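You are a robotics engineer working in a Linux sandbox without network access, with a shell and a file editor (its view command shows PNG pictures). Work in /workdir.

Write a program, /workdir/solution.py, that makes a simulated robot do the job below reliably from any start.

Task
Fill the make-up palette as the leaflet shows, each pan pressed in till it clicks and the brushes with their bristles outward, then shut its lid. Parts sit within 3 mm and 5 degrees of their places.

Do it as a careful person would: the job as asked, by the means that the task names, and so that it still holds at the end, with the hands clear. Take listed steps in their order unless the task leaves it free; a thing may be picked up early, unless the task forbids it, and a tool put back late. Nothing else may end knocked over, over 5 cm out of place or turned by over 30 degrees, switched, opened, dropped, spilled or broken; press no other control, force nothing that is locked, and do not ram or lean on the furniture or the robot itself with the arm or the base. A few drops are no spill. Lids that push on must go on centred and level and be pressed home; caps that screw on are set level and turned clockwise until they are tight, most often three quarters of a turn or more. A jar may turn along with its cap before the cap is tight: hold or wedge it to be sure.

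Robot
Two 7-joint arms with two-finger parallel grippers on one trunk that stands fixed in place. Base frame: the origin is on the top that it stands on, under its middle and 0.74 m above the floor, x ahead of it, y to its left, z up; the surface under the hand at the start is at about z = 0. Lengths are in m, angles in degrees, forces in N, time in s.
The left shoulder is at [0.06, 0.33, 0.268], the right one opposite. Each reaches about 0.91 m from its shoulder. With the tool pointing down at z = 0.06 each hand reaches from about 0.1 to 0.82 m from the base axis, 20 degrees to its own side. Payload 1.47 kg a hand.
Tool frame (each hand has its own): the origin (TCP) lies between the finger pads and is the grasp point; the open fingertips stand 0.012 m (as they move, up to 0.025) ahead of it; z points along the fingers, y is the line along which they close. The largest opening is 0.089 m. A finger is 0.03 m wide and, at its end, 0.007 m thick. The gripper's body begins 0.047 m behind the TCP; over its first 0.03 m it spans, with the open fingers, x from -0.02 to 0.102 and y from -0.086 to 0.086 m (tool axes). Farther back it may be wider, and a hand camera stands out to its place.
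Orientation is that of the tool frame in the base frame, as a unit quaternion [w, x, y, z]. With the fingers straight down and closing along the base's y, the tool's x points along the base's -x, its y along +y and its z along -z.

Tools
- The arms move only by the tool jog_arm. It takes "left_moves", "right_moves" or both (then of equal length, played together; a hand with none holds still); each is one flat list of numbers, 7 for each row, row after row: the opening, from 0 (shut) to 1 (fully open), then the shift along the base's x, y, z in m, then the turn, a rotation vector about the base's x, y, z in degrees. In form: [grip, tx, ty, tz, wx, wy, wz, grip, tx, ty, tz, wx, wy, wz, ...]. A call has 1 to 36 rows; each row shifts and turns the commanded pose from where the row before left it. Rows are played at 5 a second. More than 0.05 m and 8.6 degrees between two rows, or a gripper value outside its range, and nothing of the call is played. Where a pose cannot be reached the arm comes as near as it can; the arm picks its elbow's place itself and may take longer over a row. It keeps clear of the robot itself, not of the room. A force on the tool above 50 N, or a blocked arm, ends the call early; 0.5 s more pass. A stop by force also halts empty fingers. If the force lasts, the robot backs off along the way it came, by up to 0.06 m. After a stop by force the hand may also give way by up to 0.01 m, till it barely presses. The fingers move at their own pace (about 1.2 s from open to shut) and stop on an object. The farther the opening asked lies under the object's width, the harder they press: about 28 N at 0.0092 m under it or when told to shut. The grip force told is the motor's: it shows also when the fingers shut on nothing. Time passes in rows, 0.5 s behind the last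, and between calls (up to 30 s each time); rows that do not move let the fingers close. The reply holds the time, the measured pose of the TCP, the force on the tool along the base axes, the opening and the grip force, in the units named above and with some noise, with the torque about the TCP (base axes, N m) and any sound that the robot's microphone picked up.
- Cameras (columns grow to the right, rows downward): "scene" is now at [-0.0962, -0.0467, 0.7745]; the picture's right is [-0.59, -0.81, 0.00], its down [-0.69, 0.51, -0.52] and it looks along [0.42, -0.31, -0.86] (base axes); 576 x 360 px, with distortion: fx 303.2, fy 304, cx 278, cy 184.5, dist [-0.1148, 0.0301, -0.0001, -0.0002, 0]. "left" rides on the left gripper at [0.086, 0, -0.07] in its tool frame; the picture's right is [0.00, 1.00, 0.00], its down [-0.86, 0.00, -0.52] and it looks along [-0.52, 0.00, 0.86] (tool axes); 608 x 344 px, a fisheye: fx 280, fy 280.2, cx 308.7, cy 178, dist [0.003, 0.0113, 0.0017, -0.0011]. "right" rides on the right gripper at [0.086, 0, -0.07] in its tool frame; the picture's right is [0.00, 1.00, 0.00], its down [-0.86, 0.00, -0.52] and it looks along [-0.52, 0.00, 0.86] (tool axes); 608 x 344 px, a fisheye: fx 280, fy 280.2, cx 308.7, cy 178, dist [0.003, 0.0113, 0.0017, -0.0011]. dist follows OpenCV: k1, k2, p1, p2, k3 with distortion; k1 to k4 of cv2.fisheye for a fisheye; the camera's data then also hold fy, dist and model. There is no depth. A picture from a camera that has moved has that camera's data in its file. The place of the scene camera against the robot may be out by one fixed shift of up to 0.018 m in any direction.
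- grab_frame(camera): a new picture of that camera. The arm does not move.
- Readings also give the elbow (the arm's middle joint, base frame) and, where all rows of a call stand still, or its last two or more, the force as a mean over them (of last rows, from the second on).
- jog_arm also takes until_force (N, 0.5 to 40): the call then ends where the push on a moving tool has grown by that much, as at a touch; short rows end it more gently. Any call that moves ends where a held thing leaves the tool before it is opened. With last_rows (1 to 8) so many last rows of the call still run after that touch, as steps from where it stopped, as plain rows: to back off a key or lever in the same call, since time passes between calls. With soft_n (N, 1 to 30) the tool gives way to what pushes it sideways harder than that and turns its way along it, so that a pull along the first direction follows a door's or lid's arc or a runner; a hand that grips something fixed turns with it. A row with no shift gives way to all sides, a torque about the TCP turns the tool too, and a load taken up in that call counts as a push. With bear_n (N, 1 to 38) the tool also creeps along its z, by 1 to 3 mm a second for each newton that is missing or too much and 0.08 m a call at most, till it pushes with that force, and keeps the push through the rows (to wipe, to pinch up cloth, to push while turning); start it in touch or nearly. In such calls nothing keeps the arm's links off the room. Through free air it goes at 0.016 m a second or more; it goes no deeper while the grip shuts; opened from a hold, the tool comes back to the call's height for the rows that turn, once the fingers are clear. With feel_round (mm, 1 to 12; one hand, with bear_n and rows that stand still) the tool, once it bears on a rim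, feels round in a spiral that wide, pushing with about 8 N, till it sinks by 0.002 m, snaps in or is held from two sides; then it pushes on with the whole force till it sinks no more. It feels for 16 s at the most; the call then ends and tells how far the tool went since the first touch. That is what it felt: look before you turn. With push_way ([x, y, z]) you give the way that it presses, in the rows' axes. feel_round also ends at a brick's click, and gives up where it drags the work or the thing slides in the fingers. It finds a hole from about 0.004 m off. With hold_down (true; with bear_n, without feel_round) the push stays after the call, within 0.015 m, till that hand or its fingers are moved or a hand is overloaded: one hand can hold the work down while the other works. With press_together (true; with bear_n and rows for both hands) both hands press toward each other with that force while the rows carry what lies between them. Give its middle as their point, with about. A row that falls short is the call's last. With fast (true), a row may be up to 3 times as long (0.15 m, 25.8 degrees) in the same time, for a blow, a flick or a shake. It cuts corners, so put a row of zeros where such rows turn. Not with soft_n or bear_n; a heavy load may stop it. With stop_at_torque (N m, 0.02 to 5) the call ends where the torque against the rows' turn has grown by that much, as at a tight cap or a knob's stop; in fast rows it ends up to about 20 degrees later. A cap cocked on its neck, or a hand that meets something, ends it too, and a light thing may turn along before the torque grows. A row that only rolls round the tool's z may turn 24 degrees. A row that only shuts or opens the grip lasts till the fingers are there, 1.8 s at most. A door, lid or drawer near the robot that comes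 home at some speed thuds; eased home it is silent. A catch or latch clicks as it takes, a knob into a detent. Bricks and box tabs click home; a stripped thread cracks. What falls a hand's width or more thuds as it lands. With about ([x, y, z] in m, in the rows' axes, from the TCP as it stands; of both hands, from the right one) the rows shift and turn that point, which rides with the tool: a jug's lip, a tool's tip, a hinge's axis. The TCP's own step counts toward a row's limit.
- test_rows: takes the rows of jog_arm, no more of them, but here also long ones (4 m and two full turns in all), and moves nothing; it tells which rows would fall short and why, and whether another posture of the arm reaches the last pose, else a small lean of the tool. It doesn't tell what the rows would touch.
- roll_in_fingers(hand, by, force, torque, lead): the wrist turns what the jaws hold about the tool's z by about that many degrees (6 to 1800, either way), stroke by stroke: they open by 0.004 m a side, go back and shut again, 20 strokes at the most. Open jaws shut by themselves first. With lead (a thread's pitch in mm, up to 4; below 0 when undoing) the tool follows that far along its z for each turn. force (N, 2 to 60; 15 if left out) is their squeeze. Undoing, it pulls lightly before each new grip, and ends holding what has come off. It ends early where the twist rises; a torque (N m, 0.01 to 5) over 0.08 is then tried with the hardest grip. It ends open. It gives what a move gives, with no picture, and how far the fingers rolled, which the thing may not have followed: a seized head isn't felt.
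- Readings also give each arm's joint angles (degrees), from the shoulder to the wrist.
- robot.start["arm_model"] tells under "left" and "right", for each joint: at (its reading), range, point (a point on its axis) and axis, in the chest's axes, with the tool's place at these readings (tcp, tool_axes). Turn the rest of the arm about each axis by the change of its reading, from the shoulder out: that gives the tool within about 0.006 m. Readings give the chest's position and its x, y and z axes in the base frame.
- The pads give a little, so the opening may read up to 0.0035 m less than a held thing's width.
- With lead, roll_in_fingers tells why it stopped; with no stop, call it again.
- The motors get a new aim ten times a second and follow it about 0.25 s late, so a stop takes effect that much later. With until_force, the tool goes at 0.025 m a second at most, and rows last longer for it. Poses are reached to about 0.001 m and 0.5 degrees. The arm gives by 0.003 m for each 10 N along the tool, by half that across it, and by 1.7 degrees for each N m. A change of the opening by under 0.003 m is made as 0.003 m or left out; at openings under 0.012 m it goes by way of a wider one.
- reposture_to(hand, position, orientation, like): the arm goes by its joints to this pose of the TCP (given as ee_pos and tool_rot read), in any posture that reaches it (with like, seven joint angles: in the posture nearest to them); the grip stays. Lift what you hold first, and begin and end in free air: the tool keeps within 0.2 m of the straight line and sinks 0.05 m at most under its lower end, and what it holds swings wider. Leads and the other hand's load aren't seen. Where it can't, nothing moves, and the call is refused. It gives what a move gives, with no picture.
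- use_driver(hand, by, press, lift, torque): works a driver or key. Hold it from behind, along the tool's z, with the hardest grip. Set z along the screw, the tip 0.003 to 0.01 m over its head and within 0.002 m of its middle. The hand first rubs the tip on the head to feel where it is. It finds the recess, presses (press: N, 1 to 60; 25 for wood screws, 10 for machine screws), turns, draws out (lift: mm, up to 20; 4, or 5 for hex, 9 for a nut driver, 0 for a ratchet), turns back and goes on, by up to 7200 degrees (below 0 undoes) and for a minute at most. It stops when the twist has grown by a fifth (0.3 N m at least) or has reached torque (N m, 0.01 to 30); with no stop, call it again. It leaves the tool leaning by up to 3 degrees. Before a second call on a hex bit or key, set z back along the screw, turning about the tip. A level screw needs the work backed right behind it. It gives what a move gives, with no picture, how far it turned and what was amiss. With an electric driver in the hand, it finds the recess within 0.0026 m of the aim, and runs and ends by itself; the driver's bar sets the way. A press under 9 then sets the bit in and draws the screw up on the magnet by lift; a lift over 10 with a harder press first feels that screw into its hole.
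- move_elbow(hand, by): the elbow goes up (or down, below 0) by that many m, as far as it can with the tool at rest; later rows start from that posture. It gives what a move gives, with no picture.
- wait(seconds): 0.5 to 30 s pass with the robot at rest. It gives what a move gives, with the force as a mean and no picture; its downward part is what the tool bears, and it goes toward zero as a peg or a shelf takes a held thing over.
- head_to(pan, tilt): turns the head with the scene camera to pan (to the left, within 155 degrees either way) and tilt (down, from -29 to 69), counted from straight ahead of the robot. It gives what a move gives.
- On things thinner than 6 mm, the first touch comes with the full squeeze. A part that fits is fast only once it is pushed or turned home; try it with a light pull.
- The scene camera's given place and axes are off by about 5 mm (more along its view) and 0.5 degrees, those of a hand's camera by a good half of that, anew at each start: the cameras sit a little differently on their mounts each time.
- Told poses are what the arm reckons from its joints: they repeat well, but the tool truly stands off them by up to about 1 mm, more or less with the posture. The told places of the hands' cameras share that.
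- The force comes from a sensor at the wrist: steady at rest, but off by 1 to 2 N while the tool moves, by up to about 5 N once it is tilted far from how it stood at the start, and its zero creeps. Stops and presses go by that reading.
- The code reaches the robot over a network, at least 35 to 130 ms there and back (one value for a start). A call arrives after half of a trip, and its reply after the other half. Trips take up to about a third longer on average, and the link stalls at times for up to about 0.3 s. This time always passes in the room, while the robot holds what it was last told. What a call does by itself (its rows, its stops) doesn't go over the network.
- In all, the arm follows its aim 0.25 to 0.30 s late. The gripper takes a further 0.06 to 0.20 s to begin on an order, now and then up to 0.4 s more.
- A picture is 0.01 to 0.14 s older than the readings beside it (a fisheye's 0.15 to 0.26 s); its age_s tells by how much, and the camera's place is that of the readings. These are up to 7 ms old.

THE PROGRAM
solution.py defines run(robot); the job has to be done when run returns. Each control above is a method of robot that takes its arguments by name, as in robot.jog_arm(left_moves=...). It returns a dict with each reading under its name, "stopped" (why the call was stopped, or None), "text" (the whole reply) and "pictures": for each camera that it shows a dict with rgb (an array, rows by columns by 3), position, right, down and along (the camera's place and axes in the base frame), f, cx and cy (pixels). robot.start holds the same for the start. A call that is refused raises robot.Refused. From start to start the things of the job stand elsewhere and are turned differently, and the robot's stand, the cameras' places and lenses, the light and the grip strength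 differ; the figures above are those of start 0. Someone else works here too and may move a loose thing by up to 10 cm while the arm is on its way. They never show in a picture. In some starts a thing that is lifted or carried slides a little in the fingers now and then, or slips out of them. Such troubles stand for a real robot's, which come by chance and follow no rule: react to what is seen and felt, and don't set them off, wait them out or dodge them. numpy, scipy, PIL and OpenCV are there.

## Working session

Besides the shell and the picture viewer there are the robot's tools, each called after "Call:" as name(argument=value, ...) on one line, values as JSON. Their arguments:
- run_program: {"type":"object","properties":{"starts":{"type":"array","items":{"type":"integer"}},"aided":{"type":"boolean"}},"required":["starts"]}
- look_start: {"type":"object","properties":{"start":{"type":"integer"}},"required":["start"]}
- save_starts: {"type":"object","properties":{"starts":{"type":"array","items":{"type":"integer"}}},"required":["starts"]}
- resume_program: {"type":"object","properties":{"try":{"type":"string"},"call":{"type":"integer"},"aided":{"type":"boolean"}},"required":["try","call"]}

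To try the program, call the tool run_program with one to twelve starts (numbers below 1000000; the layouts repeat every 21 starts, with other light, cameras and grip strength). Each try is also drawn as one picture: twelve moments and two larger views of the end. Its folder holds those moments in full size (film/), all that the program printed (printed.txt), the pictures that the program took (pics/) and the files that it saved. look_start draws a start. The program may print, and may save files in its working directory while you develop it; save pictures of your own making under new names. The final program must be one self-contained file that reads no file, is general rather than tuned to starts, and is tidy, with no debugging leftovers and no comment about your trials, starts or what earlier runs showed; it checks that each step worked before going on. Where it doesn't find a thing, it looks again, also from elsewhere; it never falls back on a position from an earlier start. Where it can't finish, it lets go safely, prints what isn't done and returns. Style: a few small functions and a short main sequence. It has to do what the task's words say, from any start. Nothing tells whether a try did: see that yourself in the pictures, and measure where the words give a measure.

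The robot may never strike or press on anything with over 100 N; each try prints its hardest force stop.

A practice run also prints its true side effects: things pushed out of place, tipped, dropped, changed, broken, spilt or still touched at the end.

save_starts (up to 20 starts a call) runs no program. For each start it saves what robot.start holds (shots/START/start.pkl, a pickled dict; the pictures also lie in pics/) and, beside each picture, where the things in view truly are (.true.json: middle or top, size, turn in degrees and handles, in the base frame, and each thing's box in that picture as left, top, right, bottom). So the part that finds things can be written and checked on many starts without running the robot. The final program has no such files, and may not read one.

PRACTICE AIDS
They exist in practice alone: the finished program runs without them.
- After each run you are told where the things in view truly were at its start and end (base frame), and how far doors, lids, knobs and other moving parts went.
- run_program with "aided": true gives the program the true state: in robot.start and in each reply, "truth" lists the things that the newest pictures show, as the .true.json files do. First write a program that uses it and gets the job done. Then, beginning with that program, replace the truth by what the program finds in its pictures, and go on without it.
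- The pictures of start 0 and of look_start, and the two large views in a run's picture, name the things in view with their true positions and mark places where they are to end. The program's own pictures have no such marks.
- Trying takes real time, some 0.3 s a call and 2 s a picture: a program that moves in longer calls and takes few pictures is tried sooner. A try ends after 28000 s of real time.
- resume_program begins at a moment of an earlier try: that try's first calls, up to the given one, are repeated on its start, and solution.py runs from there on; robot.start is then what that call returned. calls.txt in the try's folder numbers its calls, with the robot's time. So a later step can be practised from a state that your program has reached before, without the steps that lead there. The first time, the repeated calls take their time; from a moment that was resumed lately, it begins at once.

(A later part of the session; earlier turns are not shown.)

```bash
cd /workdir && cat src/f_parts.py src/g_plan.py dev.py
```

```text
# ---------------------------------------------------------------- finding the parts

FAINT = .04
GREY = np.array([0, -.33, -.01])
TONES = {'champagne': (.34, -.15, -.02), 'gilt': (-.07, .49, -.18), 'copper': (-.24, .49, .27),
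         'cocoa': (-.69, -.02, .19), 'plum': (-.5, -.65, .65), 'petal': (.12, -.23, .44),
         'frost': (.47, -.34, -.02), 'slate': (-.3, -.37, -.01), 'moss': (-.33, .13, -.58),
         'lagoon': (-.32, -.77, -.91), 'navy': (-.62, -.94, .08), 'poppy': (-.54, .09, .94),
         'pink brush': (.13, -.22, .27), 'white brush': (.4, -.27, -.01)}
# The face of one colour on top of each shape: its size, its middle along the part, and how much of its box it fills.
FACES = {'square': ((.0285, .0285), 0, 1), 'round': ((.0405, .0405), 0, .785), 'brush': ((.0675, .0097), -.0163, 1)}


def colour_misfit(name, tone):
    """How ill a tone suits a part, allowing for the clear lid, which greys what lies behind it."""
    colour, clear = np.array(TONES[name]) - GREY, np.linspace(.35, 1.1, 16)[:, None]
    doubt = np.array([.1, .04, .025]) + .1 * abs(colour)
    return ((((tone - GREY - clear * colour) / doubt) ** 2).sum(1) + (3 * (1 - clear[:, 0])) ** 2).min()


def patches(view, corner, step, shape):
    """Patches of even colour at the height of the parts' tops: shape, misfit, middle and direction of each."""
    tone = view.sample(view.tone, grid(corner, step, (*shape, 1))[:, :, 0])
    finder = cv2.MSER_create(5, int(3e-4 / step ** 2), int(1.7e-3 / step ** 2), .6, 0)
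    for channel, gain in enumerate((100, 130, 130)):
        for region in finder.detectRegions(np.uint8(np.clip(128 + gain * tone[..., channel], 0, 255)))[0]:
            middle, sides, angle = cv2.minAreaRect(np.ascontiguousarray(region[:, ::-1]))
            size = (np.sort(sides)[::-1] + .5) * step
            for kind, (face, _, fill) in FACES.items():
                misfit = (((size - face) / (.002 + .04 * np.array(face))) ** 2).sum()
                misfit += ((len(region) * step ** 2 / size.prod() - fill) / .1) ** 2
                if misfit < 12:
                    yaw = np.radians(angle + 90 * (sides[1] > sides[0]))
                    yield kind, misfit, corner + step * np.r_[region.mean(0)[::-1], 0], yaw


def face_outline(shape):
    """Points round a part's top face, in its frame, and the outward direction at each."""
    face, offset, _ = FACES[shape]
    if shape == 'round':
        outward = rot_z(np.linspace(0, 2 * np.pi, 48, endpoint=False)) @ X
        points = outward * face[0] / 2
    else:
        points, outward = rectangle(np.array(face) / 2, .002)
    return points + (offset, 0, SIZES[shape][2]), outward


def fit_face(view, part):
    """The part moved so that its top face suits the view, and the share of that outline that shows."""
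    points, outward = face_outline(part.shape)
    scale = view.picture['f'] / np.linalg.norm(view.position - part.foot)

    def moved(values):
        return replace(part, foot=part.foot + (*values[:2], 0), yaw=part.yaw + values[2])

    def misfit(values):
        errors = ((view.project(moved(values).at(points)) - pixels) * normals).sum(1) + values[3] * 100
        return np.r_[soften(errors, .5) * (contrast > FAINT), values[2:] / (1, .003)]

    values = np.zeros(4)
    for reach in (.003, .0015):
        guess = moved(values)
        pixels, normals, contrast = seek_edges(view, guess.at(points), outward @ rot_z(guess.yaw).T, reach, .5)
        values = least_squares(misfit, values, x_scale=.01).x
    return moved(values), ((abs(misfit(values)[:-2]) < soften(.6 + .0003 * scale, .5)) & (contrast > FAINT)).mean()


def bristles(view, middle, yaw):
    """How much the line beyond a brush handle's end stands out from what lies on both sides of it."""
    lines = grid(np.array([.037, -.011, -.003]), np.array([.002, .011, 0]), (13, 3, 1))[:, :, 0]
    left, line, right = view.sample(view.tone, middle + lines @ rot_z(yaw).T).swapaxes(0, 1)
    return np.minimum(abs(line - left).sum(1), abs(line - right).sum(1)).mean()


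def spot_parts(view, wall):
    """What a view may show: (worth, part) for each patch and each part that it resembles."""
    spots, taken = [], []
    around = rot_z(np.linspace(0, 2 * np.pi, 36)) @ X
    for shape, misfit, middle, yaw in sorted(patches(view, np.array([-.1, wall, .011]), .00125, (580, 920)),
                                             key=lambda patch: patch[1]):
        if any(np.linalg.norm(middle - other) < .015 for other in taken):
            continue
        face, offset, _ = FACES[shape]
        ring = middle + (around * np.r_[np.array(face) * .7 + .012, 0]) @ rot_z(yaw).T
        inner = middle + (around * np.r_[np.array(face) * .25, 0]) @ rot_z(yaw).T
        wood = view.sample(view.wood, ring) > 0
        if wood.mean() < .45 or not view.covers(view.project(ring)).mean() > .8:
            continue
        tone = np.median(view.sample(view.tone, inner), 0) - np.median(view.sample(view.tone, ring)[wood, 0]) * X
        if shape == 'brush':
            yaw += np.pi * (bristles(view, middle, yaw) < bristles(view, middle, yaw + np.pi))
        misfits = {name: colour_misfit(name, tone) for name in LEAFLET if LEAFLET[name][0] == shape}
        if min(misfits.values()) > 20:
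            continue
        part, share = fit_face(view, Thing('', shape, middle * (1, 1, 0) - offset * rot_z(yaw)[:, 0], yaw))
        if share > .55:
            taken.append(middle)
            nearness = min(view.position[2] / np.linalg.norm(view.position - part.foot) ** 2, 4)
            spots += [(nearness * share ** 2 * np.exp(-misfit / 6), replace(part, name=name))
                      for name, misfit in misfits.items() if misfit < 20]
    return spots


def name_parts(spots, names):
    """Each of the named parts that the spots show, where the views agree best."""
    found = {}
    votes = [(sum(w for w, other in spots if other.name == part.name and np.linalg.norm(other.foot - part.foot) < .02)
              + worth, part) for worth, part in spots if part.name in names]
    for vote, part in sorted(votes, key=lambda pair: -pair[0]):
        if vote > .5 and part.name not in found and all(np.linalg.norm(part.foot - other.foot) > .018 for other in found.values()):
            found[part.name] = part
    return found


# ---------------------------------------------------------------- choosing how to take hold

PLACING_LEANS = np.radians([0, 15, -15, 30, 45])
FETCHING_LEANS = np.radians([0, 15, -15, 30, -30, 45, 55, 65])
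GRIP_HEIGHT = .0055
PLAY = .008
HALF_TURNS, QUARTER_TURNS, ANY_TURNS = (np.radians(np.arange(0, 360, step)) for step in (180, 90, 15))
SQUARE_TURNS = {'square': QUARTER_TURNS, 'round': ANY_TURNS[::2], 'brush': HALF_TURNS}


@dataclass
class Grip:
    """How a hand gets at a part: the tool's turn against it, its lean, and the posture that it starts from."""
    hand: str
    turn: float
    lean: float
    cost: float
    posture: np.ndarray


def span(part, turn):
    """The part's width between fingers that are turned so against it."""
    return part.size[1] if part.shape == 'round' else abs(part.size[:2] * (np.sin(turn), np.cos(turn))).sum()


def grip_pose(part, turn, lean):
    """The TCP's pose where the pads hold the top of the part, their patch of contact over its middle."""
    R, side, slope = tool_axes(part.yaw + turn, lean), -1 if lean < 0 else 1, np.tan(abs(lean)) + 1e-6
    offset = min((part.size[2] - GRIP_HEIGHT) * (1 / slope - slope) / 3, PAD_HALF)
    corner = part.foot + GRIP_HEIGHT * Z + side * offset * rot_z(part.yaw + turn) @ X
    return corner - R @ (-side * PAD_HALF, 0, fingertip(span(part, turn))), R


def press_pose(part, turn, lean):
    """The TCP's pose where the shut fingertips bear on the middle of the part."""
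    R = tool_axes(part.yaw + turn, lean)
    return part.at(part.size[2] * Z) - R @ (-np.sign(lean) * PAD_HALF, 0, fingertip(0)), R


def approach(pose):
    """From where the camera has a look, along the fingers and then straight down to the pose."""
    p, R = pose
    return [(p + .015 * Z - back * R[:, 2], R) for back in (.06, .04, .02, 0)] + [pose]


def touched(part):
    """What the fingers may come close to when they hold a part."""
    return (part.name, 'palette') if part.foot[2] > .004 else (part.name,)


def grips(world, part, hand, lean, turns):
    """The ways in which a hand gets at a part, the best first."""
    found = []
    for turn in turns:
        gripper = hand_spheres(span(part, turn) + PLAY)
        way = world.reach(hand, approach(grip_pose(part, turn, lean)), gripper, touched(part))
        if way:
            found.append(Grip(hand, turn, lean, way[0] + 1.5 * abs(lean), way[1]))
    return sorted(found, key=lambda grip: grip.cost)


def plan_fitting(world, part):
    """The best pair of grips that takes a part straight to its place, or None."""
    place, pairs = place_of(part.name, world.palette), []
    for lean in PLACING_LEANS:
        for hand in HANDS:
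            takes = grips(world, part, hand, lean, SQUARE_TURNS[part.shape])
            puts = takes and grips(world, place, hand, lean, HALF_TURNS)
            pairs += [(take, put) for take in takes for put in puts if part.shape != 'brush' or take.turn == put.turn]
        pairs.sort(key=lambda pair: pair[0].cost + pair[1].cost)
        if pairs and pairs[0][0].cost + pairs[0][1].cost < 2.5 + 3 * abs(lean):
            break
    return pairs[0] if pairs and pairs[0][0].cost + pairs[0][1].cost < 7 else None


def plan_fetching(world, part):
    """Grips of any kind that get a part off the table, the best first."""
    found = []
    for turns in (SQUARE_TURNS[part.shape], ANY_TURNS)[:1 + (part.shape != 'brush')]:
        for lean in FETCHING_LEANS:
            found += [grip for hand in HANDS for grip in grips(world, part, hand, lean, turns)[:1]]
            if any(grip.cost < 2.5 for grip in found):
                return sorted(found, key=lambda grip: grip.cost)
    return sorted(found, key=lambda grip: grip.cost)


def free_spots(world, name):
    """Places on the table with room round them, the roomiest near the palette first."""
    spots = grid(np.array([.14, world.wall + .12, 0]), .02, (20, 45, 1)).reshape(-1, 3)
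    hinge, axes = lid_frame(world.palette, LID_OPEN)
    under_lid = world.palette.at((0, .13, 0)), rot_z(world.palette.yaw), np.array([.13, .07, .1])
    room = [box_distance(spots, box) for box in (*world.boxes([name, 'lid']), under_lid)]
    room += [np.linalg.norm(spots - foot, axis=1) - .14 for foot in (*BASE.values(), np.zeros(3))]
    room = np.minimum(np.min(room, 0), world.around(spots + .005 * Z) - .015)
    worth = np.where(room > .045, np.minimum(room, .08) - .1 * np.linalg.norm(spots - world.palette.foot, axis=1), -1)
    while worth.max() > -1:
        best = spots[worth.argmax()]
        yield best, room[worth.argmax()]
        worth[np.linalg.norm(spots - best, axis=1) < .07] = -1


def plan_setting_down(world, part, take):
    """Where the part in the hand can be set down so that it goes to its place from there, and the grip; or None."""
    lid_open = copy.copy(world)
    lid_open.lid = LID_OPEN
    options = []
    for spot, room in itertools.islice(free_spots(world, part.name), 12):
        if room < part.size[0] / 2 + .015:
            continue
        turned = (replace(part, foot=spot, yaw=yaw - take.turn) for yaw in ANY_TURNS[::2])
        puts = [(put, there) for there in turned for put in grips(world, there, take.hand, take.lean, [take.turn])]
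        for put, there in sorted(puts, key=lambda pair: pair[0].cost)[:2]:
            onward = plan_fitting(lid_open, there)
            options.append((put.cost + (onward[0].cost + onward[1].cost if onward else 10), there, put))
            if onward:
                break
        if options and min(option[0] for option in options) < 2.5 + 3 * abs(take.lean) + .7 * len(options):
            break
    return min(options, key=lambda option: option[0])[1:] if options else None


def pinch_pose(palette, angle, side, slant, flip):
    """The TCP's pose where a corner of the pads holds a side wall of the lid, coming from its inside."""
    hinge, axes = lid_frame(palette, angle)
    R = axes @ np.array([[0, -1, 0], [np.sin(slant), 0, np.cos(slant)], [-np.cos(slant), 0, np.sin(slant)]])
    corner = hinge + axes @ (side * .121, .025 - LID_LENGTH, .007)
    return corner - R @ (-PAD_HALF, 0, fingertip(.003)), R @ rot_z(flip)


def pinch_poses(palette, start, end, *how):
    """Up to the lid's side wall, along with it from one angle to the other, and off it."""
    arc = [pinch_pose(palette, angle, *how) for angle in np.linspace(start, end, int(abs(end - start) / .1) + 2)]
    before, after = ((p - .035 * R[:, 2], R) for p, R in (arc[0], arc[-1]))
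    return [before, *arc, after]


def push_poses(palette, start, along, yaw, lean):
    """The shut fingertips from behind the raised lid along its arc until it nearly lies on the palette."""
    R, tips = tool_axes(palette.yaw + yaw, lean), []
    for angle in np.linspace(start + .3, .15, 16):
        hinge, axes = lid_frame(palette, angle)
        tips.append(hinge + axes @ (along, .025 - LID_LENGTH, LID_DEPTH))
    return [(tip - fingertip(0) * R[:, 2], R) for tip in (tips[0] + .04 * Z, *tips)]


def best_way(world, options, opening, skip):
    """The cheapest of (extra cost, poses, key) for either hand: hand, first posture and key; or None."""
    ways = [(extra + way[0], hand, way[1], key) for extra, poses, key in options for hand in HANDS
            if (way := world.reach(hand, poses, hand_spheres(opening), skip))]
    return min(ways, key=lambda way: way[0])[1:] if ways else None


# ---- development wrapper: logs only
import pickle, time, traceback, builtins
STATE = {'arms': None, 'n': 0, 'truth': {}}
def DEBUG(*a):
    arms = STATE['arms']
    with open('log.txt', 'a') as f: builtins.print('%6.1f' % (arms.reading['clock'] if arms else 0), *a, file=f)
def print(*a):
    DEBUG('PRINT', *a); STATE.setdefault('prints', []).append(' '.join(map(str, a)))
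def _extra(r):
    return {k: v for k, v in r.items() if not k.startswith(('left_', 'right_', 'chest', 'head', 'text', 'truth', 'pictures', 'clock', 'right joints', 'left joints', 'arm_model')) and v is not None and 'so far' not in k}
def _deg(q): return np.round(np.degrees(q)).astype(int).tolist()
def _things(T):
    out = {}
    for t in T or []:
        n = t['name']
        if 'size' not in t: continue
        yaw = np.radians(t.get('yaw', 0)); foot = np.array([*t['centre'][:2], t['foot_top_z'][0]]); k = n.split()[0]
        if n == 'make-up palette': out['palette'] = Thing('palette', 'palette', foot, yaw)
        elif n.endswith('eye brush'): out[k + ' brush'] = Thing(k + ' brush', 'brush', foot, yaw)
        elif k in LEAFLET and n.endswith(' pan'): out[k] = Thing(k, LEAFLET[k][0], foot, yaw)
    return out
def ERR(thing):
    t = STATE['truth'].get(thing.name)
    if t is None: return 'no truth'
    period = {'square': np.pi / 2, 'round': 1e-6}.get(thing.shape, 2 * np.pi)
    return 'err %s %.1f' % (np.round((thing.foot - t.foot) * 1e3, 1), np.degrees(wrap(thing.yaw - t.yaw, period)))
_init = Arms.__init__
def _new_init(self, robot, world):
    _init(self, _Robot(robot), world); STATE['arms'] = self
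class _Robot:
    def __init__(self, robot): self.r = robot
    def __getattr__(self, name):
        f = getattr(self.r, name)
        if name in ('Refused', 'start'): return f
        def g(**k):
            try:
                r = f(**k)
                if name == 'grab_frame': STATE['frame'] = r
                return r
            except self.r.Refused as e:
                STATE['refusal'] = str(e); DEBUG('REFUSED', name, str(e)[:300]); raise
        return g
Arms.__init__ = _new_init
_look0 = Arms.look
def _look(self, camera):
    v = _look0(self, camera); r = STATE['frame']; STATE['n'] += 1
    STATE['truth'] = _things(r.get('truth')); STATE.setdefault('all', {}).update(STATE['truth'])
    who = traceback.extract_stack(limit=2)[0].name
    w = self.world
    pickle.dump((v.picture, {k: x for k, x in self.reading.items() if k not in ('pictures', 'truth', 'arm_model')}, r.get('truth'),
                 dict(mount=self.mount[camera], wall=w.wall, lid=w.lid, fitted=list(w.fitted), palette=w.palette and (w.palette.foot, w.palette.yaw),
                      screens=v.screens, parts={n: (t.foot, t.yaw) for n, t in w.parts.items()})), open('p%03d_%s_%s.pkl' % (STATE['n'], who, camera), 'wb'))
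    DEBUG('look', STATE['n'], who, camera)
    return v
Arms.look = _look
_hop = Arms.hop
def _new_hop(self, hand, q, pose):
    t0 = self.reading['clock']; res = 'exc'
    try:
        res = _hop(self, hand, q, pose); return res
    except Failed as e:
        res = str(e); raise
    finally:
        q1 = self.world.posture[hand]
        if abs(q1 - q).max() > .2: DEBUG('  strayed to', _deg(q1), STATE.pop('refusal', ''))
        DEBUG('  hop', hand, _deg(q), np.round(pose[0], 3), 'dev', int(abs(np.degrees(q1 - q)).max()), 'T %.1f' % (self.reading['clock'] - t0), res, 'w', self.width(hand), _extra(self.reading) or '')
Arms.hop = _new_hop
_jog = Arms.jog
def _new_jog(self, hand, poses=(), opening=None, *a, **k):
    r = _jog(self, hand, poses, opening, *a, **k)
    DEBUG('  jog', hand, len(poses), opening and round(opening, 4), k, 'p', r[hand + '_ee_pos'], 'off', np.round((self.pose(hand)[0] - poses[-1][0]) * 1e3, 1) if len(poses) else '', 'F', r[hand + '_force'], 'w', r[hand + '_width'], _extra(r) or '')
    return r
Arms.jog = _new_jog
def _traced(name, after=None):
    f = globals().get(name)
    if f is None: return
    def g(*a, **k):
        r = f(*a, **k)
        if after: after(r, *a, **k)
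        return r
    globals()[name] = g
def _after_survey(r, arms):
    w = arms.world; STATE['truth'] = STATE.get('all', {})
    DEBUG('survey wall', round(w.wall, 3), 'palette', ERR(w.palette), 'parts', len(w.parts), {n: ERR(p) for n, p in w.parts.items()}, 'mount', {h: np.round(m, 4).tolist() for h, m in arms.mount.items()})
    pickle.dump((w.heights, w.wall), open('heights.pkl', 'wb'))
_traced('survey', _after_survey)
_traced('sight', lambda r, *a, **k: DEBUG('sight', r.name, np.round(r.foot, 4), ERR(r)))
_traced('fit_palette', lambda r, *a, **k: DEBUG('palette', np.round(r[0].foot, 4), round(np.degrees(r[0].yaw), 2), ERR(r[0]), 'share %.2f' % r[1]))
_run = run
def run(robot):
    t0 = time.time()
    try:
        _run(robot)
    except Exception:
        DEBUG(traceback.format_exc()); builtins.print(traceback.format_exc()[-700:])
    P = STATE.get('prints', ['']); builtins.print(len(P) - 1, 'mishaps;', P[-1][:200])
    builtins.print('real', round(time.time() - t0), 'clock', STATE['arms'].reading['clock'], 'pics', STATE['n'])
```

```bash
cd /workdir && cat src/h_job.py
```

```text
# ---------------------------------------------------------------- looking about

def aim(arms, hands, target, distance, yaws, leans):
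    """A view of a point from that far, by whichever hand gets there best; None where none does."""
    for lean in np.radians(leans):
        ways = []
        for hand, yaw in itertools.product(hands, yaws):
            R = tool_axes(yaw, lean)
            p = target - R @ (CAMERA_AT + distance * np.array([-.35, 0, .94]))
            way = arms.world.reach(hand, [(p, R)], hand_spheres(arms.width(hand)))
            ways += [(*way, hand)] if way else []
        if ways:
            _, posture, hand = min(ways, key=lambda way: way[0])
            try:
                arms.go(hand, posture)
                return hand, arms.look(hand)
            except Failed as problem:
                print(problem)
    return None


def lookouts(world):
    """Points of the table to look down on, from the wall leftward."""
    return [np.array([x, world.wall + y, 0]) for x, y in
            ((.1, .17), (.42, .17), (.27, .42), (.08, .52), (.44, .6), (.1, .8), (.3, .95))]


def look_from_head(arms, directions):
    views = []
    for pan, tilt in directions:
        arms.note(arms.robot.head_to(pan=pan, tilt=tilt))
        views.append(arms.look('scene'))
    arms.world.wall = find_wall(views, 2) + .025
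    return views


def clear_the_view(arms):
    """Raise and park both arms, and learn from the head camera where they must not go."""
    world = arms.world
    look_from_head(arms, ((0, 69), (-50, 62)))
    world.set_heights(np.where(np.indices(GRID_SHAPE[:2])[0] * GRID_STEP + GRID_CORNER[0] < .32, .12, .27))
    for hand in HANDS:
        arms.travel(hand, world.posture[hand] + np.radians([0, 0, 0, 18, 0, 18, 0]))
        arms.park(hand)
    views = look_from_head(arms, ((35, 62), (-45, 62), (0, 69)))
    world.set_heights(np.maximum(find_heights(views), .12))
    return views


def survey(arms):
    """Find the wall, the surroundings, the palette and the parts, and calibrate the hands' cameras on the palette."""
    world, overall = arms.world, clear_the_view(arms)
    seen = [aim(arms, [HANDS[index < 3]], point, .42, ANY_TURNS[::3], (15, 0, 30))
            or aim(arms, HANDS, point, .45, ANY_TURNS[::3], (30, 45)) for index, point in enumerate(lookouts(world))]
    views = [view for _, view in filter(None, seen)]
    world.wall = find_wall(views, 2)
    world.palette = spot_palette(views, world.wall)
    world.set_heights(np.maximum(find_heights(overall + views), .1))
    fits = []
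    for hand in HANDS:
        for yaw, distance in zip(world.palette.yaw + QUARTER_TURNS, (.24, .28, .24, .28)):
            seen.append(aim(arms, [hand], world.palette.foot, distance, yaw + np.radians([0, 25, -25]), (0, 15, 30)))
        own = [view for camera, view in filter(None, seen) if camera == hand]
        if own:
            fits.append(fit_palette(own, world.palette, (), COARSE, calibrate=True))
            arms.mount[hand] = own[0].mount
    views = [view for _, view in filter(None, seen)]
    palette = max(fits, key=lambda fit: fit[1])[0]
    world.palette = max(palette, replace(palette, yaw=palette.yaw + np.pi), key=lambda p: hinge_signs(views, p))
    world.wall = find_wall(views, 3)
    world.parts = name_parts([spot for view in views for spot in loose_spots(world, view)], LEAFLET)
    world.set_heights(find_heights(overall + views))


def loose_spots(world, view):
    return [(worth, part) for worth, part in spot_parts(view, world.wall)
            if box_distance(part.foot, world.palette.box()) > 0]


def search(arms, name, near):
    """Look for a part from ever farther off its last place, and note all loose parts that show."""
    world, spots = arms.world, []
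    loose = [other for other in LEAFLET if other not in world.parts or world.parts[other].foot[2] < .004]
    points = sorted(lookouts(world), key=lambda point: np.linalg.norm(point - near))
    for index, point in enumerate([near * (1, 1, 0), *points, *points]):
        seen = aim(arms, HANDS, point, .36, ANY_TURNS[index % 2 * 3::6], ((15, 0, 30), (40, 30, 0))[index > len(points)])
        spots += loose_spots(world, seen[1]) if seen else []
        found = name_parts(spots, loose)
        world.parts.update({other: part for other, part in found.items() if other not in world.parts
                            or np.linalg.norm(part.foot - world.parts[other].foot) > .015})
        if name in found:
            return
    raise Failed(f'{name} is nowhere to be seen')


def check_palette(arms, hand):
    """Note where the hand's camera sees the palette; tells whether it is still about where it was."""
    palette, share = fit_palette([arms.look(hand)], arms.world.palette, arms.world.fitted)
    if share > .35:
        arms.world.move_palette(palette)
    return share > .35


def refind_palette(arms):
    world = arms.world
    hands = [arms.held.hand] if arms.held else HANDS
    seen = [aim(arms, hands, world.palette.foot, .33, world.palette.yaw + turn + HALF_TURNS, (15, 0, 30, 45))
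            for turn in (np.pi / 2, 0)]
    views = [view for _, view in filter(None, seen)]
    rough = spot_palette(views, world.wall)
    rough.yaw = world.palette.yaw + wrap(rough.yaw - world.palette.yaw, np.pi)
    world.move_palette(fit_palette(views, fit_palette(views, rough, (), COARSE)[0], world.fitted)[0])


# ---------------------------------------------------------------- handling the parts

# Shifts along and across the palette at which a part is tried in its well.
FEELS = .0025 * np.array([(0, 0, 0), (1, 0, 0), (-1, 0, 0), (0, 0, 0), (2, 0, 0), (-2, 0, 0), (0, 1, 0), (0, -1, 0)])


def sight(arms, hand, name):
    """Note where the hand's camera sees a part that should lie before it."""
    world, expected = arms.world, arms.world.parts[name]
    near = [(worth, part) for worth, part in spot_parts(arms.look(hand), world.wall)
            if part.name == name and worth > .2 and np.linalg.norm((part.foot - expected.foot)[:2]) < .025]
    if not near:
        world.lose(name)
        raise Failed(f'{name} is not where it was')
    part = max(near, key=lambda spot: spot[0])[1]
    turned = {'square': wrap(part.yaw - expected.yaw, np.pi / 2), 'round': 0, 'brush': wrap(part.yaw - expected.yaw)}
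    world.parts[name] = replace(part, yaw=expected.yaw + turned[part.shape])
    return world.parts[name]


def descend(arms, hand, pose, part, **stops):
    """Come down to a pose at a part, and note the way back."""
    poses = approach(pose)
    arms.retreat[hand] = poses[-2::-1]
    return arms.glide(hand, poses if stops else poses[:-1], touched(part), **stops)


def pick(arms, name, take):
    """Take a part and lift it."""
    world, hand, planned = arms.world, take.hand, arms.world.parts[name]
    arms.go(hand, take.posture, span(planned, take.turn) + PLAY)
    part = sight(arms, hand, name)
    if np.linalg.norm(part.foot - planned.foot) > .008 or abs(part.yaw - planned.yaw) > .15:
        raise Failed(f'{name} lies otherwise than was planned for')
    met = descend(arms, hand, grip_pose(part, take.turn, take.lean), part, until_force=6)['stopped']
    world.lose(name)
    if not met:
        arms.jog(hand, opening=0)
    if met or not part.size[1] - .004 < arms.width(hand) < span(part, take.turn) + .003:
        world.shunned.append(take.posture)
        arms.jog(hand, opening=span(part, take.turn) + PLAY)
        raise Failed(f'the fingers did not get hold of {name}')
    p, R = arms.pose(hand)
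    spheres = [(*(np.array(centre) - p) @ R, radius) for *centre, radius in part.spheres()]
    arms.held = Held(part, hand, take.turn, take.lean, (part.foot - p) @ R * (1, 0, 1), spheres)
    arms.back_off(hand)


def held_pose(arms, there, put):
    """The TCP's pose that brings the held part there."""
    R = tool_axes(there.yaw + put.turn, put.lean)
    return there.foot - R @ arms.held.foot, R


def let_go(arms):
    hand, arms.held = arms.held.hand, None
    arms.jog(hand, opening=arms.width(hand) + PLAY)


def set_down(arms, there, put):
    """Set the held part down on the table."""
    arms.go(put.hand, put.posture)
    pose = held_pose(arms, there, put)
    descend(arms, put.hand, pose, there)
    arms.touch(put.hand, pose, 4)
    let_go(arms)
    arms.world.parts[there.name] = there
    arms.back_off(put.hand)
    sight(arms, put.hand, there.name)


def lower_in(arms, place, put):
    """Lower the held part into its well, feeling about where it lands on the rim; tells whether it is in.

    A part that has slid in the fingers shows that it is in by resting a rim's height lower than nearby."""
    hand, (p, R), heights = put.hand, held_pose(arms, place, put), []
    descend(arms, hand, (p, R), place)
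    for shift in FEELS @ rot_z(arms.world.palette.yaw).T:
        if heights:
            arms.jog(hand, [(arms.pose(hand)[0] + .008 * Z, R), (p + shift + (heights[-1] + .008) * Z, R)])
        height = arms.touch(hand, (p + shift, R), 4)
        DEBUG('touch', place.name, len(heights), round(height * 1e3, 1))
        if height < .003 or any(.0025 < earlier - height < .0055 for earlier in heights):
            return True
        heights.append(height)
    return False


def press_home(arms, place, put, sounds):
    """Shut the fingers over a part in its well and press till it clicks; tells whether it is home."""
    hand, (p, R) = put.hand, press_pose(place, put.turn, put.lean)
    arms.jog(hand, [(arms.pose(hand)[0] + .018 * Z, R)])
    arms.jog(hand, opening=0)
    for force in (5,) if place.shape == 'brush' else (24, 34):
        arms.jog(hand, [(p + .008 * Z, R)])
        height = arms.touch(hand, (p, R), force)
        DEBUG('press', place.name, round(height * 1e3, 1), arms.sounds - sounds)
        if arms.sounds > sounds:
            return True
    return height < .002


def insert(arms):
    """Bring the held part over its well, set it in and press it home."""
    world, held, sounds = arms.world, arms.held, arms.sounds
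    name, turns = held.part.name, [held.turn] if held.part.shape == 'brush' else HALF_TURNS
    for attempt in range(2):
        puts = grips(world, place_of(name, world.palette), held.hand, held.lean, turns)
        if not puts:
            break
        arms.go(held.hand, puts[0].posture)
        if check_palette(arms, held.hand) or attempt:
            place = place_of(name, world.palette)
            if lower_in(arms, place, puts[0]):
                let_go(arms)
                world.last_seen = place.foot
                if not press_home(arms, place, puts[0], sounds):
                    raise Failed(f'{name} does not click in')
                world.fitted.append(name)
                world.move_palette(world.palette)
                return arms.back_off(held.hand)
            arms.back_off(held.hand)
        refind_palette(arms)
    raise Failed(f'{name} does not go into its well')


def move_aside(arms, name):
    """Take a part in whatever way there is and set it down where it is easy to take."""
    part = arms.world.parts[name]
    for take in plan_fetching(arms.world, part)[:4]:
        if plan := plan_setting_down(arms.world, part, take):
            pick(arms, name, take)
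            set_down(arms, *plan)
            return
    raise Failed(f'there is no way to take {name}')


def recover(arms):
    """After a mishap: come clear, and set down what is still held."""
    for hand in HANDS:
        arms.back_off(hand)
    if arms.held:
        plan = plan_setting_down(arms.world, arms.held.part, arms.held)
        if plan is None:
            raise Failed(f'there is no room to set {arms.held.part.name} down')
        set_down(arms, *plan)


# ---------------------------------------------------------------- the lid

def turn_lid(arms, end):
    """Pinch a side wall of the lid and turn it to an angle, in two goes if need be."""
    world, start = arms.world, arms.world.lid
    hows = itertools.product((-1, 1), np.radians([40, 28, 55]), HALF_TURNS)
    way = best_way(world, [(0, pinch_poses(world.palette, start, end, *how), how) for how in hows], .02, ['lid'])
    if way is None:
        if abs(end - start) < .6:
            raise Failed('no hand gets at the lid')
        turn_lid(arms, (start + end) / 2)
        return turn_lid(arms, end)
    hand, posture, how = way
    arms.go(hand, posture, .02)
    DEBUG('lid', hand, how, start, end, fit_palette([arms.look(hand)], world.palette, world.fitted))
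    before, *arc, after = pinch_poses(world.palette, start, end, *how)
    arms.retreat[hand] = [before]
    if arms.glide(hand, [before, arc[0]], ['lid'], until_force=4)['stopped']:
        raise Failed('the fingers met the lid too early')
    arms.jog(hand, opening=0)
    held = arms.width(hand) > .001
    if held:
        reply = arms.jog(hand, arc[1:])
        held = not reply['stopped'] and arms.width(hand) > .001
        world.lid, arms.retreat[hand] = end, [after]
    DEBUG('lid held', held, arms.width(hand), arms.reading['stopped'], arms.reading[hand + '_force'])
    arms.jog(hand, opening=.02)
    arms.back_off(hand)
    if not held:
        raise Failed('the fingers lost the lid')
    return None


def shut_lid(arms):
    """Raise the lid upright, push it over and press it till it clicks."""
    world = arms.world
    if world.lid > 1.7:
        turn_lid(arms, np.pi / 2)
    hows = itertools.product((0, -.07, .07), QUARTER_TURNS, np.radians([0, 20, 40]))
    options = [(5 * abs(how[0]) + 1.5 * how[2], push_poses(world.palette, world.lid, *how), how) for how in hows]
    way = best_way(world, options, 0, ['lid', *world.fitted])
    if way is None:
        raise Failed('no hand gets behind the lid')
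    hand, posture, how = way
    arms.go(hand, posture, 0)
    poses = push_poses(world.palette, world.lid, *how)
    reply = arms.glide(hand, poses, ['lid', *world.fitted])
    p, R = poses[-1]
    arms.retreat[hand], world.lid = [(p + .06 * Z, R)], 0
    DEBUG('push', hand, how, reply.get('heard'), reply['stopped'], reply[hand + '_force'])
    heard = reply.get('heard')
    reply = arms.jog(hand, [(p - .03 * Z, R)], step=.003, until_force=15)
    DEBUG('shut', reply.get('heard'), reply['stopped'], reply[hand + '_force'], arms.pose(hand)[0] + fingertip(0) * R[:, 2])
    arms.back_off(hand)
    if not (heard or reply.get('heard')):
        raise Failed('the lid did not click')


def free_from_lid(arms):
    """Raise the lid, fetch out the parts that it keeps the hands from, and open it again."""
    world, needs = arms.world, {}
    for name in world.parts.keys() - set(world.fitted):
        for angle in np.radians([140, 88, 70]):
            raised = copy.copy(world)
            raised.lid = angle
            if plan_fetching(raised, world.parts[name]):
                needs[name] = angle
                break
    needs = {name: angle for name, angle in needs.items() if angle < LID_OPEN}
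    DEBUG('needs', needs)
    if needs:
        turn_lid(arms, min(needs.values()))
        refind_palette(arms)
        for name in sorted(needs, key=needs.get, reverse=True):
            move_aside(arms, name)


# ---------------------------------------------------------------- the job

def fit_step(arms, name):
    """Do the next thing that brings a part nearer to its place."""
    world = arms.world
    if name not in world.parts:
        return search(arms, name, world.last_seen)
    part = world.parts[name]
    raised, world.lid = world.lid, LID_OPEN
    plan = plan_fitting(world, part)
    within_reach = plan or plan_fetching(world, part)
    world.lid = raised
    DEBUG('plan', name, plan and [(g.hand, round(np.degrees(g.turn)), round(np.degrees(g.lean)), round(g.cost, 1)) for g in plan], bool(within_reach))
    if not within_reach:
        return free_from_lid(arms) if raised == LID_OPEN else move_aside(arms, name)
    if raised != LID_OPEN:
        turn_lid(arms, LID_OPEN)
        return refind_palette(arms)
    if not plan:
        return move_aside(arms, name)
    pick(arms, name, plan[0])
    return insert(arms)


def persist(arms, step, done, tries):
    """Repeat a step until something is done, and recover from each mishap; tells whether it is done."""
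    arms.world.shunned = []
    for _ in range(tries):
        try:
            recover(arms)
            step()
        except Failed as problem:
            print(problem)
        if done():
            return True
    return False


def run(robot):
    world = World()
    arms = Arms(robot, world)
    survey(arms)
    for name in LEAFLET:
        persist(arms, lambda: fit_step(arms, name), lambda: name in world.fitted, 10)
    if len(world.fitted) == len(LEAFLET):
        persist(arms, lambda: shut_lid(arms), lambda: world.lid == 0, 3)
    for hand in HANDS:
        arms.park(hand)
    print('Not done:', [name for name in LEAFLET if name not in world.fitted], world.lid)
```

```bash
cd /workdir && grep " X " runs/029_start*/log.txt | cut -c1-220 | head -100; cat x_slip.py; du -sh runs; df -h /workdir; free -m; nproc
```

```text
runs/029_start1/log.txt:  52.9 X slate ['0/0', '0/0', '-1/0']
runs/029_start1/log.txt:  69.6 X slate ['0/0', '-1/0', '0/0']
runs/029_start1/log.txt:  86.6 X slate ['0/0', '-1/1', '0/0']
runs/029_start1/log.txt: 103.0 X slate ['0/1', '-3/0', '-2/0']
runs/029_start2/log.txt:  49.3 X plum ['1/0', '0/0', '0/0']
runs/029_start2/log.txt:  65.8 X plum ['0/0', '0/0', '0/0']
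runs/029_start2/log.txt:  82.4 X plum ['0/1', '0/0', '0/0']
runs/029_start2/log.txt:  98.9 X plum ['0/0', '0/1', '0/0']
runs/029_start2/log.txt: 113.5 X gilt ['0/1', '0/0', '0/0']
runs/029_start2/log.txt: 127.1 X gilt ['0/1', '0/1', '0/0']
runs/029_start2/log.txt: 141.0 X gilt ['1/0', '0/0', '0/0']
runs/029_start2/log.txt: 154.6 X gilt ['0/0', '0/0', '0/0']
runs/029_start2/log.txt: 176.9 X lagoon ['0/0', '-1/1', '-1/2']
runs/029_start2/log.txt: 190.4 X lagoon ['-1/0', '-1/0', '0/0']
runs/029_start2/log.txt: 206.8 X lagoon ['-1/0', '0/1', '0/1']
runs/029_start2/log.txt: 221.8 X lagoon ['0/1', '0/0', '-1/0']
runs/029_start3/log.txt:  43.8 X cocoa ['0/0', '0/0', '0/0']
runs/029_start3/log.txt:  59.1 X cocoa ['0/0', '0/0', '0/0']
runs/029_start3/log.txt:  74.9 X cocoa ['1/1', '0/0', '0/0']
runs/029_start3/log.txt:  90.7 X cocoa ['0/0', '0/0', '0/0']
runs/029_start3/log.txt: 108.0 X navy ['0/1', '0/0', '0/1']
runs/029_start3/log.txt: 123.8 X navy ['0/0', '0/1', '0/0']
runs/029_start3/log.txt: 139.9 X navy ['0/0', '0/0', '0/0']
runs/029_start6/log.txt:  45.1 X copper ['1/0', '0/1', '0/0']
runs/029_start6/log.txt:  61.0 X copper ['0/0', '0/0', '0/0']
runs/029_start6/log.txt:  77.0 X copper ['0/0', '0/0', '0/0']
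runs/029_start6/log.txt:  92.9 X copper ['0/0', '0/0', '0/1']
runs/029_start6/log.txt: 115.1 X navy ['0/0', '0/1', '0/0']
runs/029_start6/log.txt: 132.5 X navy ['1/0', '1/0', '0/0']
runs/029_start6/log.txt: 149.6 X navy ['0/0', '0/0', '0/0']
runs/029_start6/log.txt: 167.0 X navy ['0/0', '0/1', '-1/0']
runs/029_start6/log.txt: 173.9 X gilt []
runs/029_start7/log.txt:  52.6 X plum ['0/1', '-1/0', '0/0']

GRIP_HEIGHT = .0015
def _run(robot):
    world = World(); arms = Arms(robot, world); clear_the_view(arms)
    T = STATE['all']; world.palette = T['palette']; world.parts = {n: t for n, t in T.items() if n != 'palette'}
    gx, gy = np.moveaxis(grid(GRID_CORNER, GRID_STEP, GRID_SHAPE)[:, :, 0, :2], -1, 0)
    world.set_heights(np.where((gx > .55) | (gy > world.wall + .75), .27, 0)); world.wall -= .015
    World.room = lambda self, c, r, skip, f=World.room: f(self, c, r, skip) + (0, .003, 0, 0)
    G = [(g.cost, n, g) for n, t in world.parts.items() if t.shape == 'square' for h in HANDS for g in grips(world, t, h, 0, QUARTER_TURNS)[:1]]
    G = sorted(G, key=lambda g: g[0]); h = G[0][2].hand; G = [g for g in G if g[2].hand == h][:3]
    def truth(name):
        STATE['frame'] = r = robot.grab_frame(camera=h); return _things(r['truth']).get(name), [x for x in r['truth'] if x['name'].startswith(name + ' eye')]
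    for _, name, take in G:
        arms.go(h, take.posture, .04); part = world.parts[name]
        for k in range(4):
            t, raw = truth(name)
            if t is None or raw[0]['tilt'] > 5: DEBUG('X gone', raw); break
            part = replace(t, yaw=part.yaw + wrap(t.yaw - part.yaw, np.pi / 2)); p, R = grip_pose(part, take.turn, 0)
            arms.jog(h, [(p + .03 * Z, R), (p, R)], opening=.04); arms.jog(h, opening=0); z0 = arms.pose(h)[0][2]; out = []
            if arms.width(h) > .02:
                for way in ([(p + .07 * Z, R)], [(p + .07 * Z + .05 * Y, R), (p + .07 * Z - .05 * Y, R)] * 2 + [(p + .07 * Z, R)], [(p + .07 * Z + .05 * Y, R), (p + .07 * Z - .05 * Y, R)] * 2 + [(p + .07 * Z, R)]):
                    arms.jog(h, way); t, raw = truth(name)
                    out.append('DROP %s' % (raw and (raw[0]['centre'], raw[0]['tilt'])) if arms.width(h) < .01 else '%d/%d' % (round((t.foot[2] - arms.pose(h)[0][2] + z0) * 1e3), raw[0]['tilt']))
                    if arms.width(h) < .01: break
                else: arms.jog(h, [(p + .015 * Z, R)]); arms.touch(h, (p, R), 3)
            DEBUG('X', name, out); arms.jog(h, opening=.04); arms.jog(h, [(p + .075 * Z, R)])
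2.7G	runs
Filesystem      Size  Used Avail Use% Mounted on
/dev/vda        252G  4.1G   78G   6% /
               total        used        free      shared  buff/cache   available
Mem:            3984         366        3565          13         279        3618
Swap:              0           0           0
2
```

```bash
cd /workdir && for s in 3 6 7 2; do echo == $s; tail -n 14 runs/029_start$s/log.txt | cut -c1-330; done; ls runs/029_start3
```

```text
== 3
 143.1   jog right 2 0.04 {} p [0.2693, 0.0057, 0.0258] off [ 0.3  0.7 -0.7] F [-0.1, 0.0, -0.4] w 0.04 
 144.3   jog right 0 0 {} p [0.2693, 0.0055, 0.0268] off  F [0.0, -0.3, -0.2] w 0.0301 
 145.3   jog right 1 None {} p [0.2683, 0.0038, 0.0959] off [-0.7 -1.2 -0.6] F [-0.2, 0.0, -0.5] w 0.0301 
 148.5   jog right 5 None {} p [0.27, 0.0065, 0.0968] off [1.  1.5 0.3] F [-0.2, 0.0, -0.3] w 0.0301 
 150.3   jog right 5 None {} p [0.2684, -0.0216, 0.0951] off [ -0.6 -26.6  -1.4] F [-0.1, -0.2, 0.1] w 0.0 {'stopped': 'stopped in row 6 (right hand): the held thing left the tool; the commanded pose is now the measured one', 'stopped in row 6 (right hand)': 'the held thing left the tool; the commanded pose is now the measured o
 150.3 Traceback (most recent call last):
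  File "solution.py", line 1499, in run
    _run(robot)
    ~~~~^^^^^^^
  File "solution.py", line 1526, in _run
    out.append('DROP %s' % (raw and (raw[0]['centre'], raw[0]['tilt'])) if arms.width(h) < .01 else '%d/%d' % (round((t.foot[2] - arms.pose(h)[0][2] + z0) * 1e3), raw[0]['tilt']))
               ~~~~~~~~~~^~~~~~~~~~~~~~~~~~~~~~~~~~~~~~~~~~~~~~~~~~~~~~
TypeError: not all arguments converted during string formatting

== 6
 175.3   jog right 0 0.04 {} p [0.3577, -0.1347, 0.0269] off  F [0.0, -0.4, 0.5] w 0.04 
 176.3   jog right 1 None {} p [0.3577, -0.1336, 0.1014] off [-0.3  0.4 -0.1] F [0.2, -0.5, 0.4] w 0.04 
 177.8   jog right 2 0.04 {} p [0.4346, -0.1752, 0.0394] off [ 1.6 -2.2 12.9] F [-5.1, -4.9, 22.3] w 0.0439 
 178.4   jog right 0 0 {} p [0.4361, -0.175, 0.0381] off  F [-1.8, -0.2, 5.2] w 0.0415 {'stopped': 'stopped in row 1 (right hand): the force on the tool passed its limit at 50 N (the readings are from after the stop); the commanded pose is now the measured one', 'stopped in row 1 (right hand)': 'the force on the tool passed its 
 179.4   jog right 1 None {} p [0.432, -0.1736, 0.0938] off [-1.  -0.6 -2.7] F [0.0, -0.2, 0.1] w 0.0 
 179.4 Traceback (most recent call last):
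  File "solution.py", line 1499, in run
    _run(robot)
    ~~~~^^^^^^^
  File "solution.py", line 1526, in _run
    out.append('DROP %s' % (raw and (raw[0]['centre'], raw[0]['tilt'])) if arms.width(h) < .01 else '%d/%d' % (round((t.foot[2] - arms.pose(h)[0][2] + z0) * 1e3), raw[0]['tilt']))
               ~~~~~~~~~~^~~~~~~~~~~~~~~~~~~~~~~~~~~~~~~~~~~~~~~~~~~~~~
TypeError: not all arguments converted during string formatting

== 7
  56.2   jog right 2 0.04 {} p [0.3793, 0.1005, 0.0271] off [1.3 0.5 0.6] F [0.0, -0.4, 0.3] w 0.04 
  57.5   jog right 0 0 {} p [0.3789, 0.1004, 0.0268] off  F [0.0, -0.4, 0.4] w 0.03 
  58.5   jog right 1 None {} p [0.3771, 0.0989, 0.0962] off [-0.9 -1.1 -0.3] F [0.1, 0.2, -0.4] w 0.03 
  61.9   jog right 5 None {} p [0.3783, 0.1011, 0.0965] off [0.3 1.1 0. ] F [0.1, 0.0, 0.2] w 0.03 
  64.5   jog right 5 None {} p [0.3778, 0.1014, 0.0969] off [-0.2  1.4  0.4] F [-0.1, 0.1, 0.4] w 0.0 {'stopped': 'stopped in row 10 (right hand): the held thing left the tool; the commanded pose is now the measured one', 'stopped in row 10 (right hand)': 'the held thing left the tool; the commanded pose is now the measured one'
  64.5 Traceback (most recent call last):
  File "solution.py", line 1499, in run
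    _run(robot)
    ~~~~^^^^^^^
  File "solution.py", line 1526, in _run
    out.append('DROP %s' % (raw and (raw[0]['centre'], raw[0]['tilt'])) if arms.width(h) < .01 else '%d/%d' % (round((t.foot[2] - arms.pose(h)[0][2] + z0) * 1e3), raw[0]['tilt']))
               ~~~~~~~~~~^~~~~~~~~~~~~~~~~~~~~~~~~~~~~~~~~~~~~~~~~~~~~~
TypeError: not all arguments converted during string formatting

== 2
 206.8   jog right 1 None {'step': 0.002, 'until_force': 3} p [0.3847, -0.3994, 0.0266] off [ 0.7 -0.4  6.3] F [-0.6, -0.6, 0.6] w 0.0301 {'stopped': "stopped in row 10 (right hand): the force on the tool changed by as much as was asked; the commanded pose now lies on the row's line, as far along as the tool got", 'stopped in ro
 206.8 X lagoon ['-1/0', '0/1', '0/1']
 208.1   jog right 0 0.04 {} p [0.3847, -0.3994, 0.0265] off  F [-0.2, -0.3, -0.3] w 0.0399 
 209.5   jog right 1 None {} p [0.3842, -0.3984, 0.1021] off [0.2 0.6 0.6] F [0.1, -0.1, 0.1] w 0.0399 
 210.8   jog right 2 0.04 {} p [0.3836, -0.3991, 0.0264] off [-0.4 -0.1 -0.1] F [-0.1, -0.7, 0.0] w 0.0399 
 212.1   jog right 0 0 {} p [0.3836, -0.399, 0.0263] off  F [-0.1, -0.4, -0.1] w 0.0301 
 213.2   jog right 1 None {} p [0.3836, -0.3994, 0.096] off [-0.4 -0.4 -0.5] F [-0.3, -0.3, -0.8] w 0.0301 
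 216.2   jog right 5 None {} p [0.3851, -0.4241, 0.0955] off [  1.1 -25.1  -1. ] F [-0.3, 3.5, -0.1] w 0.0301 {'stopped': 'stopped in row 12 (right hand): the force on the tool passed its limit at 50 N (the readings are from after the stop); the commanded pose is now the measured one', 'stopped in row 12 (right hand)': 'the forc
 218.1   jog right 5 None {} p [0.384, -0.4244, 0.0969] off [  0.  -25.4   0.4] F [-0.5, 1.3, -0.2] w 0.0301 {'stopped': 'stopped in row 6 (right hand): the force on the tool passed its limit at 50 N (the readings are from after the stop); the commanded pose is now the measured one', 'stopped in row 6 (right hand)': 'the force o
 219.2   jog right 1 None {} p [0.3837, -0.3992, 0.0412] off [-0.3 -0.2 -0.3] F [0.0, 0.2, -0.3] w 0.0301 
 221.8   jog right 1 None {'step': 0.002, 'until_force': 3} p [0.3851, -0.399, 0.0263] off [1.1 0.  6. ] F [-0.4, 0.1, 0.8] w 0.0301 {'stopped': "stopped in row 10 (right hand): the force on the tool changed by as much as was asked; the commanded pose now lies on the row's line, as far along as the tool got", 'stopped in row 10 
 221.8 X lagoon ['0/1', '0/0', '-1/0']
 222.9   jog right 0 0.04 {} p [0.384, -0.3989, 0.0263] off  F [0.1, 0.2, 0.1] w 0.0399 
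 224.0   jog right 1 None {} p [0.3845, -0.399, 0.1017] off [0.5 0.  0.2] F [-0.4, 0.0, -0.1] w 0.0399 
calls.txt
film
film.png
log.txt
p001_look_from_head_scene.pkl
p002_look_from_head_scene.pkl
p003_look_from_head_scene.pkl
p004_look_from_head_scene.pkl
p005_look_from_head_scene.pkl
pics
printed.txt
solution.py
```

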